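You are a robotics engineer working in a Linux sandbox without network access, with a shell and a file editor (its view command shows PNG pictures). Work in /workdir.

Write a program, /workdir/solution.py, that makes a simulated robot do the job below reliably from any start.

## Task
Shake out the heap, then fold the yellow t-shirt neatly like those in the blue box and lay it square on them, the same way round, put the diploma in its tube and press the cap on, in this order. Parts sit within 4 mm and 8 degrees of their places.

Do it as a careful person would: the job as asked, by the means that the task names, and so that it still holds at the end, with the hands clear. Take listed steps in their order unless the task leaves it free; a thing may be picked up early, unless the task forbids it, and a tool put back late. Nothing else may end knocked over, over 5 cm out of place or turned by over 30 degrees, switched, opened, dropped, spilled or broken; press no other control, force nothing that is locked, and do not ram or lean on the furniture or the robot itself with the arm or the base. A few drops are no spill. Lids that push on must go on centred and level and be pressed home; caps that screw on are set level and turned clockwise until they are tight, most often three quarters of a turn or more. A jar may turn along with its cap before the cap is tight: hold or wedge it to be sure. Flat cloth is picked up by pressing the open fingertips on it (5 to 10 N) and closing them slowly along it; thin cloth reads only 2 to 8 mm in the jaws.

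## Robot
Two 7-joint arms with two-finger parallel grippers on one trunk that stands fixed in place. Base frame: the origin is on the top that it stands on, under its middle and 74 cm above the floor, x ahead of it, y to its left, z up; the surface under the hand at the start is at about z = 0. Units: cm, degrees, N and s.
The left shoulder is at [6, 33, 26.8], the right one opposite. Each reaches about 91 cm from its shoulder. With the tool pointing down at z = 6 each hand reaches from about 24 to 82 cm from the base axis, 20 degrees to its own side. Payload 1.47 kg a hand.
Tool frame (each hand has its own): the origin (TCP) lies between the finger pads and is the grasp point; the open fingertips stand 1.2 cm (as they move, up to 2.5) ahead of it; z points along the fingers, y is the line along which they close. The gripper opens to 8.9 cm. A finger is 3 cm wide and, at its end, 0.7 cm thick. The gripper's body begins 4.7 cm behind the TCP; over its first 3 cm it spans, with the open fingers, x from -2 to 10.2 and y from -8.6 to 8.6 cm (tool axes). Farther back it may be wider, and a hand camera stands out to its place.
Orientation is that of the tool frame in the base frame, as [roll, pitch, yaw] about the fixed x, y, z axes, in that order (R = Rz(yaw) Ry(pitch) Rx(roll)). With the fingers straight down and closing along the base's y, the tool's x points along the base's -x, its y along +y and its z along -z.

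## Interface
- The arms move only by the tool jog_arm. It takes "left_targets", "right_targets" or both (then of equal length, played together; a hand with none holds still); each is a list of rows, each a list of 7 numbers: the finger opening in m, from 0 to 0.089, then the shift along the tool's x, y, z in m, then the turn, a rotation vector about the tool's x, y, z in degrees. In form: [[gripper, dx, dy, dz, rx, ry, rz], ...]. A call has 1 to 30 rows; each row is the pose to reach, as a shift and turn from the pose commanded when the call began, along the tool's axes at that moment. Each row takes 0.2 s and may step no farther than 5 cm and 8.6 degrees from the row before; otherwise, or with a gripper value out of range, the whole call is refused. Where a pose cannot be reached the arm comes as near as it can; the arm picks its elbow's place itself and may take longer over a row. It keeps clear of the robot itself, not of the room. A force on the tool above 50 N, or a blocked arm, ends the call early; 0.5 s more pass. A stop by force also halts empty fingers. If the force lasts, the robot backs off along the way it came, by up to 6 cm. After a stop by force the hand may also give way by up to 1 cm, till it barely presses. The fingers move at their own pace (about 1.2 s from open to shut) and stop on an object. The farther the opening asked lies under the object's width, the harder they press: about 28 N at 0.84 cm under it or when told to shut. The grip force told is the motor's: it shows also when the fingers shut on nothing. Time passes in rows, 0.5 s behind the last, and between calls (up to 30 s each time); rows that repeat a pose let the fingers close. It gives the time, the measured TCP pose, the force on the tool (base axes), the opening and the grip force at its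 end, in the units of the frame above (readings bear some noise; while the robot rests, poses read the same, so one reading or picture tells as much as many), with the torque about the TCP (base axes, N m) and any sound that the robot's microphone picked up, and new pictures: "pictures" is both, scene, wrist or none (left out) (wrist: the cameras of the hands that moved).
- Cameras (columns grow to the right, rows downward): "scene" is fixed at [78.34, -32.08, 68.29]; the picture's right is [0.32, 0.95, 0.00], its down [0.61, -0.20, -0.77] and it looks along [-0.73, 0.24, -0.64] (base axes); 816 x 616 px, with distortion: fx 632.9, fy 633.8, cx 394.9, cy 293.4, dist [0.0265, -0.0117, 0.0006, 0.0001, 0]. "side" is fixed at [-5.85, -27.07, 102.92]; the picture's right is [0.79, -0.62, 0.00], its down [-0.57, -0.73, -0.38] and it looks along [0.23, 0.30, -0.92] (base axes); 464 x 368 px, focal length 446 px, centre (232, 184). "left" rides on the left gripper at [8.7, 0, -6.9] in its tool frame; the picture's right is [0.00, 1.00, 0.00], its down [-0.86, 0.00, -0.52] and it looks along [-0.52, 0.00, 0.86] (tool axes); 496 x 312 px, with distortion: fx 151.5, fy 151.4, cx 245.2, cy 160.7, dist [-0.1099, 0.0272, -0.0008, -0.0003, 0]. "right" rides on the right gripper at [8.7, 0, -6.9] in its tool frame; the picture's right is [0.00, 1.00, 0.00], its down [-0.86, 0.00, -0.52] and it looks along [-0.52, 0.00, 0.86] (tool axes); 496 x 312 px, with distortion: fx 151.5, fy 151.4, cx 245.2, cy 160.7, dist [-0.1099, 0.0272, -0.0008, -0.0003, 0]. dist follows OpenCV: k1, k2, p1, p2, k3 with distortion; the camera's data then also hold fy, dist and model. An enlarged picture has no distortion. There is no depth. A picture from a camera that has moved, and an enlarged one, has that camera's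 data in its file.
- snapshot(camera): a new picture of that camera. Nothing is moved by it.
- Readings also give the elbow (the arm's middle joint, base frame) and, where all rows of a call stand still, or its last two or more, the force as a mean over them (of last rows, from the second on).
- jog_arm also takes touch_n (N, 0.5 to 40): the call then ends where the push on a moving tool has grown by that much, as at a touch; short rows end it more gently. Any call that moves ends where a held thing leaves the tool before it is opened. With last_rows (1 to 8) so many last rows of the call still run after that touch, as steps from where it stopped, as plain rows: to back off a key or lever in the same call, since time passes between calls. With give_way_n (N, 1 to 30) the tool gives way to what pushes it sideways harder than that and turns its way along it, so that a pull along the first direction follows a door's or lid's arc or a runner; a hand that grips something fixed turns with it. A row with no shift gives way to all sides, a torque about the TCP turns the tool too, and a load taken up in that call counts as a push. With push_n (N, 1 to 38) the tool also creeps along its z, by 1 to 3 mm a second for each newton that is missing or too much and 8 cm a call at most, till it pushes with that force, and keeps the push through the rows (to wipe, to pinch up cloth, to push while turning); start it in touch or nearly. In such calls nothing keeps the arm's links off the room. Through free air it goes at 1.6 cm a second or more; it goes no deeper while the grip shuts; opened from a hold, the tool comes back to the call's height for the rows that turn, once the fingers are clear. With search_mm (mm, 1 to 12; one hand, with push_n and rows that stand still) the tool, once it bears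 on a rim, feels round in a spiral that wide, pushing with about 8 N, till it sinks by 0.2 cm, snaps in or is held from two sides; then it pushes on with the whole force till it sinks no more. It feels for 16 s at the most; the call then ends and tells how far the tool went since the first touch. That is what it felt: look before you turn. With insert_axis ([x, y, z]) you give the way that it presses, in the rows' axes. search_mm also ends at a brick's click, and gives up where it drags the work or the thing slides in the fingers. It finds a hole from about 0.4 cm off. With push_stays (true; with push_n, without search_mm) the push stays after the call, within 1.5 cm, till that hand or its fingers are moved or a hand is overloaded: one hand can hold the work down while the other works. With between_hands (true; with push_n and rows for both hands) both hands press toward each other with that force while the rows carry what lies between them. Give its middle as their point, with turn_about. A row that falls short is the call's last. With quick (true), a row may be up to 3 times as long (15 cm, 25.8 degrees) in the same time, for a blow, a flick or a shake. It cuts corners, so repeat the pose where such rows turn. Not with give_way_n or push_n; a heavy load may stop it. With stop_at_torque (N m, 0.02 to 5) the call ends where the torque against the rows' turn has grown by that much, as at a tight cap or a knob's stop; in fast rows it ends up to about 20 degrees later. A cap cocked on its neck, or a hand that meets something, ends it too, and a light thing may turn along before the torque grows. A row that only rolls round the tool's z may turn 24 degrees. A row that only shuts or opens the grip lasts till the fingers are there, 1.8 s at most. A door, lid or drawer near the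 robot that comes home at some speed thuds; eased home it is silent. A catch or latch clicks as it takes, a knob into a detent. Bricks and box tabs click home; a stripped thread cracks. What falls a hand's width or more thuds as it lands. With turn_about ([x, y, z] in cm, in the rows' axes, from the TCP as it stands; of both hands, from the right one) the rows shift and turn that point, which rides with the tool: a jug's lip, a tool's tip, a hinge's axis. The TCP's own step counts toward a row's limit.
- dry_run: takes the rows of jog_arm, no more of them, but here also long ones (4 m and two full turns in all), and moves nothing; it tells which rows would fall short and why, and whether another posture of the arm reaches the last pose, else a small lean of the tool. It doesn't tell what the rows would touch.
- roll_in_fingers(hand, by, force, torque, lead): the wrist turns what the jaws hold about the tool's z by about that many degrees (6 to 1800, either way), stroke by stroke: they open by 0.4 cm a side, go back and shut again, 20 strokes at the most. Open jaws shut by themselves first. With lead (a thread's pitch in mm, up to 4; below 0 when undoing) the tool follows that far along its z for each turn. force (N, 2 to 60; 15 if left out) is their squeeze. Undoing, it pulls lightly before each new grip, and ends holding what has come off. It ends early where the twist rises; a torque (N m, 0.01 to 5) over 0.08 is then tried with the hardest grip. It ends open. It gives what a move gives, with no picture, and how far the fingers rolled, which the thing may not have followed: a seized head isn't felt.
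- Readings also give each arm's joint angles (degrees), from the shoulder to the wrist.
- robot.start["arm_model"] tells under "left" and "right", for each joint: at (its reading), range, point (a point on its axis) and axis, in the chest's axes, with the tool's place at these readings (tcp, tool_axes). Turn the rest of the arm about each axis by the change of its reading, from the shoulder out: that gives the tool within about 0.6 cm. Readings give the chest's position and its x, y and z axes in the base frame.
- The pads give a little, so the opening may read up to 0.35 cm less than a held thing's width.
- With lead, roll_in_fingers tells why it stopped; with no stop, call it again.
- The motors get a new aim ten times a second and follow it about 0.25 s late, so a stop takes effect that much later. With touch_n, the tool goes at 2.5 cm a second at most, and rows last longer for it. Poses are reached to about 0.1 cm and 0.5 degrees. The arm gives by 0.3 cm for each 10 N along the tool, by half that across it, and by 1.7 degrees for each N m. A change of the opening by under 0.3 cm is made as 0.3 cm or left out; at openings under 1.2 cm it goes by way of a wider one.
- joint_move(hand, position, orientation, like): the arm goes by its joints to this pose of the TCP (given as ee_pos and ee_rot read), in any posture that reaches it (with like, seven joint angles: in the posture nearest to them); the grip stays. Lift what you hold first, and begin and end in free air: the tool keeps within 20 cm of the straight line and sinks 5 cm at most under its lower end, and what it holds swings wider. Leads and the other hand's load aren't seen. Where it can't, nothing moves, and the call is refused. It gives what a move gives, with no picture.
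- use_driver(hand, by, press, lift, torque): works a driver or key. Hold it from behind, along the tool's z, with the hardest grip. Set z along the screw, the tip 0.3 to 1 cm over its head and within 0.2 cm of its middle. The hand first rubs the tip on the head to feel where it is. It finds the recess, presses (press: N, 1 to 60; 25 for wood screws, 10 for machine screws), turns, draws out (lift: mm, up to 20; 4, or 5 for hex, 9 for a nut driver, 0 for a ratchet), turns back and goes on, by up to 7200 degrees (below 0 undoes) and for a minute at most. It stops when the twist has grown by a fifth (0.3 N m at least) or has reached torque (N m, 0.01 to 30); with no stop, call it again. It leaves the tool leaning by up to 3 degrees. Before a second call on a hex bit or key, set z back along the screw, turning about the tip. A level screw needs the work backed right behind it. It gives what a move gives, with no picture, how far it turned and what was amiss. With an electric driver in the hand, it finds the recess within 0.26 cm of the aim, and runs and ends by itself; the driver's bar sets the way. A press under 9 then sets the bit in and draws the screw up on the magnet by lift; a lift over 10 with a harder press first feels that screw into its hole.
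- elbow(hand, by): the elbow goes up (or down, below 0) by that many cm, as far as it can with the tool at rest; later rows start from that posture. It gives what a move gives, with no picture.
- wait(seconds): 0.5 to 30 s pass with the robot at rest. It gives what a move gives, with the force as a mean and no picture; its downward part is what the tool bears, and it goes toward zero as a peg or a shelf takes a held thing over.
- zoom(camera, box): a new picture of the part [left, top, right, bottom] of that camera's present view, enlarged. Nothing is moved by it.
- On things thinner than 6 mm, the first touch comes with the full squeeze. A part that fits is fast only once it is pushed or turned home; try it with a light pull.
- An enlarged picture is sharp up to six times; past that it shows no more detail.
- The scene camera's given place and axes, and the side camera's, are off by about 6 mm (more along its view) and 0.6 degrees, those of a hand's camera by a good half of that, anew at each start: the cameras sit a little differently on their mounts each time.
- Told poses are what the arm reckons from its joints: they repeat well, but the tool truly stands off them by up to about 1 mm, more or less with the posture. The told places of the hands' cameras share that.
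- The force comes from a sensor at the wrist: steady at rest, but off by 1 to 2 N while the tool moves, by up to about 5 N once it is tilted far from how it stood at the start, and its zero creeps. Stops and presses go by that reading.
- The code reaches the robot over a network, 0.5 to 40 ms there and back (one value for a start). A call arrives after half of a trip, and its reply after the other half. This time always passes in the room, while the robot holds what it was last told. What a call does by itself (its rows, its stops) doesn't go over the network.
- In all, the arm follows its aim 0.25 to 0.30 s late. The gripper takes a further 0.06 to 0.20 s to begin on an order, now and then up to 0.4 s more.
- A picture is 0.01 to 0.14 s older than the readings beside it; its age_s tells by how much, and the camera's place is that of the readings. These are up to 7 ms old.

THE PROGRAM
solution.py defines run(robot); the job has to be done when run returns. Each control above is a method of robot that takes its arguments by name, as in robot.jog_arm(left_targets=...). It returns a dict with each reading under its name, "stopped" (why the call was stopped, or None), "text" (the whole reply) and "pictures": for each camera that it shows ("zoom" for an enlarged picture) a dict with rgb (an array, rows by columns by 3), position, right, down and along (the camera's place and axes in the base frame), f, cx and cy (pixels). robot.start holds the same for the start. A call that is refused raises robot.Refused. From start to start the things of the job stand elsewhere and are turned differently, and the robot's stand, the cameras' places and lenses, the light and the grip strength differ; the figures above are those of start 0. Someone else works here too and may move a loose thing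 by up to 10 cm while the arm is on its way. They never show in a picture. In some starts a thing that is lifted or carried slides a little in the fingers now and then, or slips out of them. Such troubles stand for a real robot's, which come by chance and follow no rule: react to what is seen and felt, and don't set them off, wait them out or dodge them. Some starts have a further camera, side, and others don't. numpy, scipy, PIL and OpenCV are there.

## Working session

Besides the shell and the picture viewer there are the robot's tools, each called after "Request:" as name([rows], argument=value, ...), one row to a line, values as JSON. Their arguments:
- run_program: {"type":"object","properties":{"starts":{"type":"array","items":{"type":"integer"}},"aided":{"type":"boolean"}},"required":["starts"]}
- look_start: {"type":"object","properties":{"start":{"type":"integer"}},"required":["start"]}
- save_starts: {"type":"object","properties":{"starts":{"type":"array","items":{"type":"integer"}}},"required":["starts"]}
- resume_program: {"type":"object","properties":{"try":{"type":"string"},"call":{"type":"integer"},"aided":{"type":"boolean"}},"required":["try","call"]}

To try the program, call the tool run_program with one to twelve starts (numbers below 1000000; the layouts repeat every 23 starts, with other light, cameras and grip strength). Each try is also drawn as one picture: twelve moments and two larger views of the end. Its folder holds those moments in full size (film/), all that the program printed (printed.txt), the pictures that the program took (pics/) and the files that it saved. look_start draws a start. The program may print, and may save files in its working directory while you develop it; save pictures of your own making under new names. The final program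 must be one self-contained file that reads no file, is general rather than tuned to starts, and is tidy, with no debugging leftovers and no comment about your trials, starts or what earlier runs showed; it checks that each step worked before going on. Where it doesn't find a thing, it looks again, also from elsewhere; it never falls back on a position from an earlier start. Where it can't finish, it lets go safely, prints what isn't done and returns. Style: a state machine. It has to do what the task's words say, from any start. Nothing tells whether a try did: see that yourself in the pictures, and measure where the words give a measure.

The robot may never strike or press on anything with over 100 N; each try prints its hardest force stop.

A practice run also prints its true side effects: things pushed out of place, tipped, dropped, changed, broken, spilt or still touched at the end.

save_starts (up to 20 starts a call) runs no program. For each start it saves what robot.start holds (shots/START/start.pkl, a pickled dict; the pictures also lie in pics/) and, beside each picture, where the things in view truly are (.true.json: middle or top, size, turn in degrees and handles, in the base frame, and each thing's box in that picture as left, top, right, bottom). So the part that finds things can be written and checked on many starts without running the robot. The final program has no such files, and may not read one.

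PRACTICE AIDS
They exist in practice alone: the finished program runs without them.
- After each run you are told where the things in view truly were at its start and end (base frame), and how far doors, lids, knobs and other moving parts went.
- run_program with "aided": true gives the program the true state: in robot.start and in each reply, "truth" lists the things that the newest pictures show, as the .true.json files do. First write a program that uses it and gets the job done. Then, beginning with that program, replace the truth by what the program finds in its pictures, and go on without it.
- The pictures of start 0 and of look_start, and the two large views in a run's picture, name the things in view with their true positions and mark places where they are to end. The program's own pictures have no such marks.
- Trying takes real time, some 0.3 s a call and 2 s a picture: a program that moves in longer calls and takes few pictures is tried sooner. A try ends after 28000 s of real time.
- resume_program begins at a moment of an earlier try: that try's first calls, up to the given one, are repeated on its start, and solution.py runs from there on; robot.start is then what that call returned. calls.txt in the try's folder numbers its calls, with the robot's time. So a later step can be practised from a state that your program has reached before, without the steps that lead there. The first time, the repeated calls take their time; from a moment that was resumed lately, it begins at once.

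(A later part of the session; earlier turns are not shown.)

```bash
cd /workdir && wc -l src/*.py && cat src/d_job.py
```

```text
   204 src/a_motion.py
   365 src/b_hands.py
   141 src/c_see.py
   155 src/c_shirt.py
   526 src/d_job.py
    30 src/dev.py
    33 src/dev2.py
    18 src/e1.py
    24 src/e2.py
    46 src/e3.py
    15 src/e4.py
    37 src/e5.py
    16 src/e6.py
    37 src/e7.py
    23 src/e8.py
     6 src/ids.py
    29 src/kin0.py
    61 src/lib0.py
    17 src/lib1.py
     2 src/nocloth.py
   317 src/old_job1.py
   369 src/old_job2.py
   397 src/old_job3.py
   408 src/old_job4.py
   506 src/old_job5.py
   118 src/old_shirt.py
    14 src/x2.py
    57 src/x_rig.py
  3971 total


# ---------------------------------------------------------------- the job

# Places that belong to the robot: the camera's lookout between the arms and the left hand's rest.
LOOKOUT = np.array([24.0, -4.0, 51.0])
REST = np.array([44.0, 22.0, 28.0])
FEET = [((0, 0), 5.0), ((3.5, 0), 3.2), ((6, 33), 9.5), ((6, -33), 9.5)]
BOARD_TOP, PILE_TOP = 0.6, 4.6
# The shirt is pinched this far from its middle line to fold a side, and this far below its collar to halve it.
SIDE_FOLD, WAIST_FOLD = 7.8, 22.0
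# The least opening that the jaws show with one layer of cloth pinched, and with both the front and the back.
ONE_LAYER, BOTH_LAYERS = 0.1, 0.34


class Job:
    """The states of the job, each of which returns the next, and the skills that they share."""

    def __init__(self, robot):
        self.robot = robot
        self.hands = Hands(robot)
        self.undone = ["shirt", "diploma", "cap"]
        self.visits = collections.Counter()
        self.found = {}
        self.clutter = np.zeros((0, 4))
        self.white = self.board = self.site = self.pile = self.pile_size = None
        self.shirt = self.spine = self.hem_toward = None
        self.shaken_by = []

    # ------------------------------------------------------------ looking

    def snapshot(self, camera):
        return self.robot.snapshot(camera=camera)["pictures"][camera]

    def enlarge(self, middle, reach):
        picture = self.snapshot("right")
        size = np.array(picture["rgb"].shape[1::-1])
        pixels = project(picture, np.array([middle + reach * heading(a) for a in range(0, 360, 20)]))
        half = size * min(1.0, (np.ptp(pixels, axis=0) / size).max()) / 2
        centre = np.clip((pixels.min(0) + pixels.max(0)) / 2, half, size - half)
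        box = np.r_[centre - half, centre + half].astype(int).tolist()
        return self.robot.zoom(camera="right", box=box)["pictures"]["zoom"]

    def look(self, camera, reach, sides, tilt=22, z=0.0):
        """An enlarged picture of what lies under the right hand's camera at a place."""
        def routes(side):
            R = lean(side + 180, tilt) @ upright(side)
            leg = {"right": Goal(camera - R @ CAMERA_IN_TOOL + FINGERTIP * R[:, 2], OPEN, (side,),
                                 tilt=-tilt * heading(side), give=0)}
            if norm(self.hands.tip("left") - REST) > 4:
                leg["left"] = Goal(REST, sides=(-90, -30, 30))
            return self.hands.routes_to(leg)

        self.hands.move(*self.hands.plan(route for side in sides for route in routes(side)))
        return self.enlarge(at(camera, z), reach)

    def see_shirt(self):
        """The shirt on the table in front of the robot, or None."""
        for shift, reach in [((0, 0), 27), ((0, 0), 36), ((10, -14), 36), ((6, 14), 36)]:
            camera = LOOKOUT + [*shift, 0]
            chart = Chart(self.look(camera, reach, (90, 60), 15), self.white, at(camera, 0.6), reach + 8)
            for mask in chart.cloth():
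                if chart.grid[mask][:, 0].mean() > -5 and chart.seen[chart.morph(mask, cv2.MORPH_DILATE, 1)].all():
                    return Garment(chart, mask)
        return None

    def see_pile(self, near, z):
        """The shirt on top in the blue box."""
        for shift in [(0, 0), (0, -8), (-6, 6), (-8, -6)]:
            camera = at(near[:2] + shift, 42)
            chart = Chart(self.look(camera, 23, (150, 180, 120), z=z), self.white, at(camera, z), 28, 6)
            for mask in chart.cloth():
                around, top = chart.morph(mask, cv2.MORPH_DILATE, 3) & ~mask, Garment(chart, mask)
                if chart.blue[around].mean() > 0.3 and chart.seen[around].all() and top.star is not None:
                    return top
        raise Trouble("the pile of shirts is not in sight")

    def find_round_things(self, near, things):
        for shift in [(-7, 0), (-9, 9), (-5, -9), (3, 0)]:
            picture = self.look(at(near[:2] + shift, 44), 22, (20, 60, -20))
            for thing in things:
                top = find_round(Chart(picture, self.white, at(near, thing.top), 22, 8), thing)
                if top is not None:
                    self.found[thing] = top
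                    things = [t for t in things if t is not thing]
            self.mind_things()
            if not things:
                return
        raise Trouble(f"the {things[0].name} is not in sight")

    def locate(self, thing):
        """The centre of a thing's top, from close views with the camera on opposite sides."""
        for _ in range(3):
            above, now = at(self.found[thing], max(thing.top + 5, 10)), self.hands.pose("right")[3]
            sides = sorted(range(-150, 180, 45), key=lambda side: abs(wrap(side - now)))
            way = self.hands.plan([*route, {"right": Goal(above + rise * UP, OPEN, (side + 180,), give=0)}]
                                  for rise in (0, 8) for side in sides
                                  for route in self.hands.routes_to({"right": Goal(above + rise * UP, OPEN, (side,), give=0)}, 2))
            tops = []
            for legs in (way[:-1], way[-1:]):
                self.hands.move(*legs)
                chart = Chart(self.enlarge(self.found[thing], 4.5), self.white, self.found[thing], 5, 24)
                tops.append(find_round(chart, thing))
            print("   located", thing.name, *[t if t is None else np.round(t, 2).tolist() for t in tops])  # DEV
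            if all(top is not None for top in tops) and norm(tops[0] - tops[1]) < 2:
                self.found[thing] = np.mean(tops, axis=0)
                return self.found[thing]
            self.find_round_things(self.found[thing], [thing])
        raise Trouble(f"the {thing.name} cannot be made out")

    def mind_things(self, *ignored):
        """Tells the planner what stands on the table."""
        balls = [(*top[:2], z, thing.width / 2 + (0.9 if z < 4 else 0.4))
                 for thing, top in self.found.items() if thing not in ignored for z in np.arange(top[2] - 1.3, 0, -2.5)]
        if self.pile:
            balls += [(*self.pile(across, up, -1), 4.0) for across in (-9, 0, 9) for up in (-11, -4, 4, 11)]
        self.hands.things = np.r_[self.clutter, np.reshape(balls, (-1, 4))]

    def choose_site(self, low_things):
        """Where the shirt can lie flat, collar to the left, with room for the hands' cameras beside its waist."""
        tall = [(*p, r) for p, r in FEET] + [(*top[:2], thing.width / 2 + 1.2) for thing, top in self.found.items()]
        spots = np.array(tall + [(*p[:2], r) for p, r in low_things])
        middles = np.array([(x, y, 0.0) for x in np.arange(16, 34, 0.7) for y in range(-10, 11)])
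        sites = []
        for angle in (90, 93, 96):
            across, up = Frame(np.zeros(3), angle).local(spots * [1, 1, 0] - middles[:, None])
            across = np.abs(across)
            body = np.maximum(across - HALF_WIDTH + 0.6, np.maximum(-up, up + 0.4 + 0.2 * across) - LENGTH / 2 + 1.2)
            sleeves = np.hypot(across - 16.5, up - 10) - 4
            cameras = np.hypot(across - 16, up + 3) - 3.5 + 99 * (np.arange(len(spots)) >= len(tall))
            crowd = np.exp((spots[:, 2] - np.min([body, sleeves, cameras], axis=0)) / 0.8).sum(1)
            sites.append((crowd.min(), Frame(middles[crowd.argmin()], angle)))
        return min(sites, key=lambda site: site[0])[1]

    def hanging_front(self):
        """The side (1: away from the robot) on which a shirt hung up by its sleeves has the front of its lower half."""
        chart = hanging_chart(self.snapshot("scene"), *map(self.hands.tip, HANDS))
        return np.sign(chart.camera[2]) * (-1 if lettering_width(chart) > CAPTION_WIDTH else 1)

    # ------------------------------------------------------------ handling cloth

    def on_board(self, point):
        return cv2.pointPolygonTest(self.board, point[:2].tolist(), False) >= 0

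    def off_board(self, grip):
        """A grip's spot, drawn inward until the fingers clear the board."""
        corners = np.array([(a, b * (grip.opening / 2 + 1)) for a in (-1.8, 0, 1.8) for b in (-1, 1)])
        for depth in np.arange(0, 4, 0.25):
            spot = grip.spot - depth * self.site.across
            if not any(map(self.on_board, Frame(spot, grip.outward + grip.askew)(*corners.T))):
                return spot
        return grip.spot

    def check_hold(self):
        if min(map(self.hands.width, HANDS)) < ONE_LAYER:
            raise Trouble("the cloth is not in the fingers")

    def pinch(self, choices, legs_after, thickness=BOTH_LAYERS):
        """Pinches the cloth at the first choice ({hand: Grip}) that the arms can go on from; gives that way on."""
        def routes(grips):
            above, down = {}, {}
            for hand, grip in grips.items():
                spot, closing = self.off_board(grip), grip.outward + grip.askew
                above[hand] = Goal(spot + 10 * UP, grip.opening, (closing + 90, closing - 90), play=grip.play, tilt=grip.tilt)
                down[hand] = Goal(spot + 0.6 * UP, play=grip.play, tilt=grip.tilt, level=1.5)
            shut = {hand: replace(goal, opening=0, steady=True) for hand, goal in down.items()}
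            return ([*route, down, shut, *legs_after(grips)] for route in self.hands.routes_to(above, 4))

        way = self.hands.plan(route for grips in choices for route in routes(grips))
        count = len(way) - len(legs_after(choices[0]))
        self.hands.move(*way[:count - 1])
        poses = {h: self.hands.pose(h) for h in HANDS}
        for again in (True, True, False):
            self.hands.play({h: [pose * np.r_[[1] * 6, share] for share in (1, 1, 1, 1, 0.8, 0.6, 0.4, 0, 0, 0)]
                             for h, pose in poses.items()}, push_n=V("push"))
            poses = {h: pose for h, pose in poses.items() if again and self.hands.width(h) < thickness}
            self.hands.play({h: [pose * np.r_[[1] * 6, share] + np.r_[0.7 * UP, 0, 0, 0, 0] for share in (0, 0, 1, 1, 1)]
                             for h, pose in poses.items()})
        self.hands.trail.clear()
        self.check_hold()
        return way[count:]

    def hold_up(self, pairs, thickness, height, longest, later=()):
        """Lifts the shirt by one of some pairs of grips and draws it taut across the table.

        Gives half the span, and the direction on the table that has come to point away from the robot."""
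        site = self.site

        def lift(grips):
            left, right = (grips[h].spot for h in HANDS)
            middle, spin = (left + right) / 2, wrap(site.angle - azimuth(left - right))
            half = np.clip(norm(left - right) / 2 - 1, 10, 15)
            return [{h: Goal(at(grip.spot + 0.25 * (site(6, -2) - middle), 16), 0, play=40) for h, grip in grips.items()},
                    pair(0.3 * middle + 0.7 * site(6, -3, height), site.angle - spin / 2, half, spin=spin / 2, play=40),
                    pair(site(6, -3, height), site.angle, half, spin=spin / 2, play=40), *later]

        choices = [{h: replace(grip, askew=off) for h, grip in zip(HANDS, grips)} for grips in pairs for off in (0, 90)]
        way = self.pinch(choices, lift, thickness)
        away = heading(azimuth(self.hands.tip("left") - self.hands.tip("right")) - 90)
        self.hands.move(*way[:3])
        self.hands.go({h: Goal(site(6, s * longest / 2 - 3, height), play=20, tilt=self.hands.pose(h)[4:6], give=12)
                       for h, s in zip(HANDS, (1, -1))}, pace=1, touch_n=2.0)
        self.check_hold()
        return norm(self.hands.tip("left") - self.hands.tip("right")) / 2, away

    def shake(self, strokes):
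        slack = {h: self.hands.pose(h) - np.r_[s * self.site.up, 0, 0, 0, 0] for h, s in zip(HANDS, (1, -1))}
        self.hands.play({h: [pose + np.r_[lift * UP, 0, 0, 0, 0] for lift in (7, 7, 0, 0) * strokes]
                         for h, pose in slack.items()}, quick=True)

    @staticmethod
    def slide_off(leg, outward, stroke, opening=2.5):
        """The legs that wipe the opened fingers off the cloth's edges after a last leg."""
        return [{h: replace(goal, tip=goal.tip + far * heading(outward[h]) + rise * UP, opening=opening, spin=0, drift=1)
                 for h, goal in leg.items()} for far, rise in ((stroke, 0.3), (stroke + 0.5, 4))]

    def lay(self, way, pace):
        """Follows a way that ends with the two legs of slide_off."""
        self.hands.move(*way[:-2], pace=pace)
        self.spy()  # DEV
        self.hands.grip(HANDS, way[-1]["right"].pose[6])
        self.hands.follow(way[-2:], 1.5)

    # ------------------------------------------------------------ handling the round things

    def hover(self, *places, **options):
        """Takes the right hand's fingertips through places without turning them; tells whether a touch ended it."""
        return self.hands.move(*({"right": Waypoint(np.r_[place, self.hands.pose("right")[3:]], 0)} for place in places), **options)

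    def check_grip(self, thing):
        if abs(self.hands.width("right") - thing.width + 0.1) > 0.45:
            raise Trouble(f"the {thing.name} is not in the fingers")

    def take(self, thing, spot, carried_to):
        """Grips a thing with the fingertips at a spot, lifts it straight up and carries it level to a place."""
        self.mind_things(thing)
        above = {"right": Goal(spot + 4 * UP, thing.width + 1.8, play=90, give=0)}
        legs = [{"right": Goal(place, opening, steady=True)} for place, opening in
                [(spot, None), (at(spot, carried_to[2]), thing.width - thing.squeeze), (carried_to, None)]]
        way = self.hands.plan([*route, *legs] for route in self.hands.routes_to(above, 4))
        self.hands.move(*way[:-3])
        if self.hands.move(way[-3], touch_n=4) and self.hands.tip("right")[2] > spot[2] + 0.5:
            raise Trouble(f"the fingers met something above the {thing.name}")
        self.hands.grip(["right"], thing.width - thing.squeeze, after=2)
        self.hands.trail.clear()
        self.check_grip(thing)
        self.hands.move(*way[-2:], pace=2.5)
        self.check_grip(thing)

    def press(self, force, **options):
        """Pushes the right hand along its fingers; tells whether a snap was heard."""
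        self.hands.play({"right": [self.hands.pose("right")] * 10}, push_n=force, **options)
        return "snap" in str(self.hands.last.get("heard"))

    def cap_height(self):
        """How far above the tube's mouth the right hand's fingertips first touch something."""
        mouth = self.found[TUBE]
        self.mind_things(TUBE)
        self.hands.move(*self.hands.plan(self.hands.routes_to({"right": Goal(mouth + 4 * UP, 1.5, give=0)})))
        self.hover(mouth - 0.5 * UP, pace=0.3, touch_n=4)
        self.mind_things()
        return self.hands.tip("right")[2] - mouth[2]

    # ------------------------------------------------------------ states

    def survey(self):
        """Finds what stands on the table and chooses where to fold."""
        self.hands.limber_up(REST)
        picture = self.look(LOOKOUT + (self.visits["survey"] - 1) * np.array([3, -4, 0]), 32, (90,), 15)
        self.white = table_colour(picture)
        chart = Chart(picture, self.white, at(LOOKOUT, BOARD_TOP), 42, 4)
        boards = chart.blobs(chart.morph(chart.brown & chart.near(LOOKOUT, 33), cv2.MORPH_OPEN, 1.6), 40)
        if not boards:
            raise Trouble("the board is not in sight")
        rim = chart.outline(boards[0])
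        self.board = cv2.convexHull(rim[:, :2].astype(np.float32))
        towel = chart.morph(chart.morph(chart.green, cv2.MORPH_OPEN, 0.8), cv2.MORPH_CLOSE, 12)
        towel = chart.grid[::6, ::6][towel[::6, ::6]]
        self.clutter = np.array([(*p[:2], -1, 4.0) for p in towel[::4]]).reshape(-1, 4)
        self.find_round_things(chart.grid[boards[0]].mean(0), [TUBE, DIPLOMA, CAP])
        self.site = self.choose_site([(p, 0.5) for p in towel] + [(p, -4) for p in rim[::8]])
        print("   site", *np.round([*self.site.origin[:2], self.site.angle], 1))  # DEV
        return self.assess

    def assess(self):
        """Looks at the shirt and picks the step that it is ready for."""
        shirt = self.shirt = self.see_shirt()
        if shirt is None:
            return self.check_stack if self.visits["stack"] else self.survey
        self.spine, length = shirt.spine(self.site.angle)
        self.show()  # DEV
        if self.spine:
            sides = np.array([shirt.sides(self.spine, -drop) for drop in (7, 14, 21, 28, length - 5)])
            flat, folded = (sides[2:] > HALF_WIDTH - 2.5).all(0), (np.abs(sides - SIDE_FOLD - 0.6) < 2.6).all(0)
            if folded.all():
                return self.measure_pile
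            if flat[1] and (flat[0] or folded[0]):
                return self.fold_far_side if flat[0] else self.fold_near_side
        directions = range(0, 360, 15) if self.hem_toward is None else [self.hem_toward]
        hem, _, misfit = min(map(shirt.end, directions), key=lambda end: end[2])
        print("   hem", round(hem.angle), round(misfit, 2), round(shirt.chart.area(shirt.mask)))  # DEV
        self.hem_toward = hem.angle
        hem_out = shirt.star is not None and hem.local(shirt.star)[1] < STAR_DROP - LENGTH + 2.5
        return self.spread if misfit < 1.5 and (self.shaken_by or hem_out) else self.shake_out

    def shake_out(self):
        """Lifts a heap by two far ends, or an open shirt by its chest, shakes it and lays its lower half print up."""
        site, shirt = self.site, self.shirt
        if shirt.lies_open:
            half, away = self.hold_up(shirt.chest_grips(self.hem_toward + 180), BOTH_LAYERS, 38, 32)
            front = np.sign(away @ heading(self.hem_toward)) * (-1 if shirt.star is None else 1)
        else:
            pairs = [sorted(grips, key=lambda grip: -grip.spot @ site.up) for grips in shirt.far_grips(self.shaken_by)[:4]]
            half, _ = self.hold_up(pairs, ONE_LAYER, 38, 48)
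            front = self.hanging_front()
            front *= V("wrong")  # DEV
        print("   front", front)  # DEV
        way = self.hands.plan([[pair(site(0.5 + front * across, -2, z), site.angle, half * taut, play=40) for across, z, taut in
                                [(5.5, 38, 0.98), (7, 32, 0.96), (4.8, 25.5, 0.95), (-0.5, 20, 0.92), (-8.5, 9, 0.82)]]])
        self.hands.move(way[0], pace=2.5)
        self.shake(2)
        self.hands.move(*way[1:], pace=3)
        self.hands.grip(HANDS, 4.0)
        self.hem_toward, self.shaken_by = site.angle - 90 * front, [self.hands.tip(h) for h in HANDS]
        return self.assess

    def spread(self):
        """Lifts the shirt by the corners of its hem and lays it flat with the same side up."""
        site = self.site
        grips = sorted(self.shirt.end_grips(self.hem_toward), key=lambda grip: -grip.spot @ heading(site.angle - 30))
        spin = 90 * np.sign((grips[0].spot - grips[1].spot) @ heading(self.hem_toward - 90))

        def legs(half):
            path = [(0, 43, 0), (8, 43, 0), (20, 41, 10), (19, 36, 15), (13, 33, 20), (-1, 20.5, 15), (-14, 5, 0), (-18, 1, 0)]
            lay = [pair(site(0, up, z), site.angle + spin * min(i + 1, 3) / 3, half, spin=spin / 3 * (i < 3),
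                        play=40, tilt=-tilt * site.up, drift=3 if i < 2 else 1) for i, (up, z, tilt) in enumerate(path)]
            return lay + self.slide_off(lay[-1], dict.fromkeys(HANDS, site.angle + 180), 1.5)

        half, _ = self.hold_up([grips], ONE_LAYER, 43, 36, legs(13.5))
        self.shake(1)
        self.lay(self.hands.plan(legs(half - slack) for slack in (0.4, 1.0)), 2.8)
        self.hem_toward, self.shaken_by = site.angle + 180, []
        return self.assess

    def fold_far_side(self):
        return self.fold_side(SIDE_FOLD, 1.3)

    def fold_near_side(self):
        """Folds the second side, the narrower the wider the first one came out."""
        excess = np.median([self.shirt.sides(self.spine, -drop)[0] for drop in range(7, 36, 7)]) - SIDE_FOLD
        return self.fold_side(np.clip(excess, 0, 1) - SIDE_FOLD - 0.4, 0.8)

    def fold_side(self, line, drag):
        """Lifts the shirt along a fold line until that side hangs, and lays it back with the side tucked under."""
        spine, side = self.spine, np.sign(line)
        outward = spine.angle - side * 90
        ups = dict(zip(HANDS, (-4.7, 2.5 - self.shirt.reach(spine.turned(180), -line))))
        grips = {h: Grip(spine(line, up), spine.angle - 90, V("open"), play=8) for h, up in ups.items()}
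        path = [(3, 7, 0), (14 + side, 14.5, 0), (14 + side, 12, 0), (8, 6.3, 10), (3, 3, 20), (-drag, 1.3, 20)]
        legs = [{h: Goal(spine(line - side * back, up + 0.015 * (up + LENGTH / 2), z), 0, play=15, give=30,
                         tilt=tilt * heading(outward), drift=0.7) for h, up in ups.items()} for back, z, tilt in path]
        legs += self.slide_off(legs[-1], dict.fromkeys(HANDS, outward), 1.5)
        way = self.pinch([grips], lambda _: legs)
        self.hands.move(*way[:2], pace=2.2)
        self.check_hold()
        self.lay(way[2:], 1.8)
        return self.assess

    def measure_pile(self):
        """Measures the top shirt in the box; its star lies nearer its fold than its collar."""
        top = self.see_pile(at(GATE, 0) - [28, 0, 0], PILE_TOP)
        self.pile, self.pile_size = top.box(azimuth(top.cells.mean(0) - top.star))
        self.mind_things()
        print("   pile", *np.round([*self.pile.origin[:2], self.pile.angle, *self.pile_size, *self.pile.local(top.star)], 1))  # DEV
        return self.stack

    def stack(self):
        """Lifts the strip by its waist, which halves it, carries it to the box and lays it on the pile."""
        strip, (width, length) = self.shirt.box(self.spine.angle)
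        pile, bite, drag = self.pile, V("bite"), V("drag")
        waist = Frame(strip(0, length / 2 - WAIST_FOLD), strip.angle)
        half, hang, end = width / 2 - 3.2, WAIST_FOLD - bite / 2, (bite - WAIST_FOLD) / 2 - 0.6
        grips = {h: Grip(waist(s * half, 0, 0.5), waist.angle, bite, tilt=s * tilt * waist.across, play=12)
                 for h, s, tilt in zip(HANDS, (1, -1), (V("lean"), 5))}
        first, last = waist.angle - 90, pile.angle - 90
        path = [(waist(0, 1, 11), first, V("lean")), (waist(0, 2, hang + 5), first, 30),
                (GATE + [12, 4, -4], 0, 45), (GATE + [-6, -1, -4], 0, 60), (GATE + [-18, 0, -4], last / 2, 65)]
        path += [(pile(0, end + back, PILE_TOP + z), last, tilt - V("less")) for back, z, tilt in [
            (hang + drag, hang + 3, 65), (hang + drag, hang, 62), (hang / 2 + 0.7 * drag, hang / 2 + 0.8, 58), (4, 4.8, 55), (0, 1.3, 52)]]
        legs, before = [], first
        for i, (middle, direction, outward) in enumerate(path):
            leg = pair(middle, direction, half, opening=0, spin=direction - before, play=25, give=20,
                       tilt=-15 * heading(direction), drift=4 * (0 < i < 5))
            leg["left"].tilt = outward * heading(azimuth(GATE + [8, -1, 0] - leg["left"].tip) if i > 3 else direction)
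            leg["left"].poise = 8 if 1 < i < 6 else 0.8
            leg["left"].spin += V("roll") / 2 * (i > 7)
            leg["left"].tip = leg["left"].tip - 1.1 * UP * (0 < i < 8)
            legs.append(leg)
            before = direction
        for leg, tilt in zip(legs[-3:], (15, 30, 40)):
            leg["right"].tilt = leg["right"].tilt - tilt * pile.up
        legs += self.slide_off(legs[-1], {"left": pile.angle - V("off"), "right": pile.angle + 180}, 3.0, 3.0)
        self.look(LOOKOUT, 27, (90, 60), 15)
        way = self.pinch([grips], lambda _: legs)
        self.spy()  # DEV
        for part in (way[:2], way[2:6]):
            self.hands.move(*part, pace=2.5)
            self.spy()  # DEV
            self.check_hold()
        self.lay(way[6:], 1.5)
        return self.check_stack

    def check_stack(self):
        """Compares the outline of the pile, with the shirt on it, with the one from before."""
        top = self.see_pile(self.pile.origin, PILE_TOP + 1.4)
        frame, size = top.box(self.pile.angle)
        overhang = np.abs(self.pile.local(top.edge)).max(1) - self.pile_size / 2
        print("   RESULT", np.round([*self.pile.local(frame.origin), wrap(frame.angle - self.pile.angle), *size, *overhang, frame.local(top.collar(frame.angle))[0], *frame.local(top.star)], 1).tolist())  # DEV
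        self.spy()  # DEV
        if overhang.max() < 3.5 and abs(frame.angle - self.pile.angle) < 8 and frame.local(top.star)[1] < 0:
            self.undone.remove("shirt")
        return self.insert_diploma

    def insert_diploma(self):
        """Lifts the diploma by its top end and lowers it into the tube, feeling for the mouth."""
        tube, diploma = self.locate(TUBE), self.locate(DIPLOMA)
        below = DIPLOMA.top - BOARD_TOP - 2.4
        self.take(DIPLOMA, diploma - 2.4 * UP, tube + (below + 2.5) * UP)
        axes = self.hands.frame("right")[1]
        for off in [(0, 0), (0.5, 0), (-0.5, 0), (0, 0.4), (0, -0.4), (1, 0), (-1, 0), (1.5, 0), (-1.5, 0)]:
            mouth = tube + axes[:, :2] @ off
            self.hover(mouth + (below + 1.5) * UP)
            if not self.hover(mouth + (below - 2.5) * UP, pace=1, touch_n=3):
                break
            self.hover(mouth + (below + 2.5) * UP)
        else:
            raise Trouble("the diploma does not go into the tube")
        self.hover(tube + 0.4 * UP, pace=1, touch_n=8)
        self.check_grip(DIPLOMA)
        self.hands.grip(["right"], 4.5)
        self.hover(self.hands.tip("right") + 5 * UP)
        self.found[DIPLOMA] = at(diploma, SOCKET_TOP)
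        self.mind_things()
        self.undone.remove("diploma")
        return self.put_cap_on

    def put_cap_on(self):
        """Sets the cap on the tube's neck, feeling for it if it lands on the rim, and presses it home."""
        tube, cap = self.locate(TUBE), self.locate(CAP)
        self.take(CAP, at(cap, 0.4 + BOARD_TOP * self.on_board(cap)), tube + 3 * UP)
        self.hover(tube + 1.5 * UP)
        self.hover(tube - 2 * UP, pace=0.3, touch_n=3)
        on_rim = self.hands.tip("right")[2] > TUBE.top - 0.25
        snapped = self.press(26, **{"search_mm": 8} if on_rim else {})
        print("   snapped", snapped, on_rim)  # DEV
        self.hands.grip(["right"], 6.5)
        self.hover(self.hands.tip("right") + 6 * UP)
        return self.check_cap if snapped else self.press_cap

    def press_cap(self):
        """Presses on the top of a cap that was not heard to snap on."""
        if self.cap_height() > CAP_RISE / 2:
            self.press(30)
            self.hands.grip(["right"], 2.2)
        self.hover(self.found[TUBE] + 4 * UP)
        return self.check_cap

    def check_cap(self):
        height = self.cap_height()
        self.hover(self.found[TUBE] + 12 * UP)
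        if abs(height - CAP_RISE) > 0.35:
            return self.press_cap if height > CAP_RISE else self.put_cap_on
        self.undone.remove("cap")
        return None

    def let_go(self):
        """Puts back what is held, opens the fingers, lifts the hands clear and frees the arms' postures."""
        for step in (self.hands.put_back, self.hands.open_up, lambda: self.look(LOOKOUT, 27, (90, 60), 15),
                     lambda: self.hands.limber_up(REST)):
            try:
                self.hands.rest()
                self.mind_things()
                step()
            except (Trouble, self.robot.Refused) as trouble:
                print("while letting go:", trouble)


# For each state: how often it may be entered, and the states that follow a trouble and the last allowed visit.
STATES = {
    "survey": (3, "survey", None),
    "assess": (24, "assess", "insert_diploma"),
    "shake_out": (7, "assess", "insert_diploma"),
    "spread": (7, "assess", "insert_diploma"),
    "fold_far_side": (5, "assess", "insert_diploma"),
    "fold_near_side": (5, "assess", "insert_diploma"),
    "measure_pile": (4, "assess", "insert_diploma"),
    "stack": (4, "assess", "insert_diploma"),
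    "check_stack": (3, "check_stack", "insert_diploma"),
    "insert_diploma": (5, "insert_diploma", None),
    "put_cap_on": (6, "put_cap_on", None),
    "press_cap": (4, "check_cap", None),
    "check_cap": (8, "check_cap", None),
}
UNDONE = {"shirt": "the t-shirt is not folded neatly on the pile", "diploma": "the diploma is not in its tube",
          "cap": "the cap is not pressed on"}


def run(robot):
    job = Job(robot)
    name = "survey"
    while name:
        most, after_trouble, after_last = STATES[name]
        job.visits[name] += 1
        if job.visits[name] > most:
            name = after_last
            continue
        _keep(job, name)  # DEV
        try:
            following = getattr(job, name)()
            name = following and following.__name__
        except (Trouble, robot.Refused) as trouble:
            print(f"EXC {name}: {trouble}")
            job.let_go()
            name = after_trouble
    for part in job.undone:
        print("Not done:", UNDONE[part])
```

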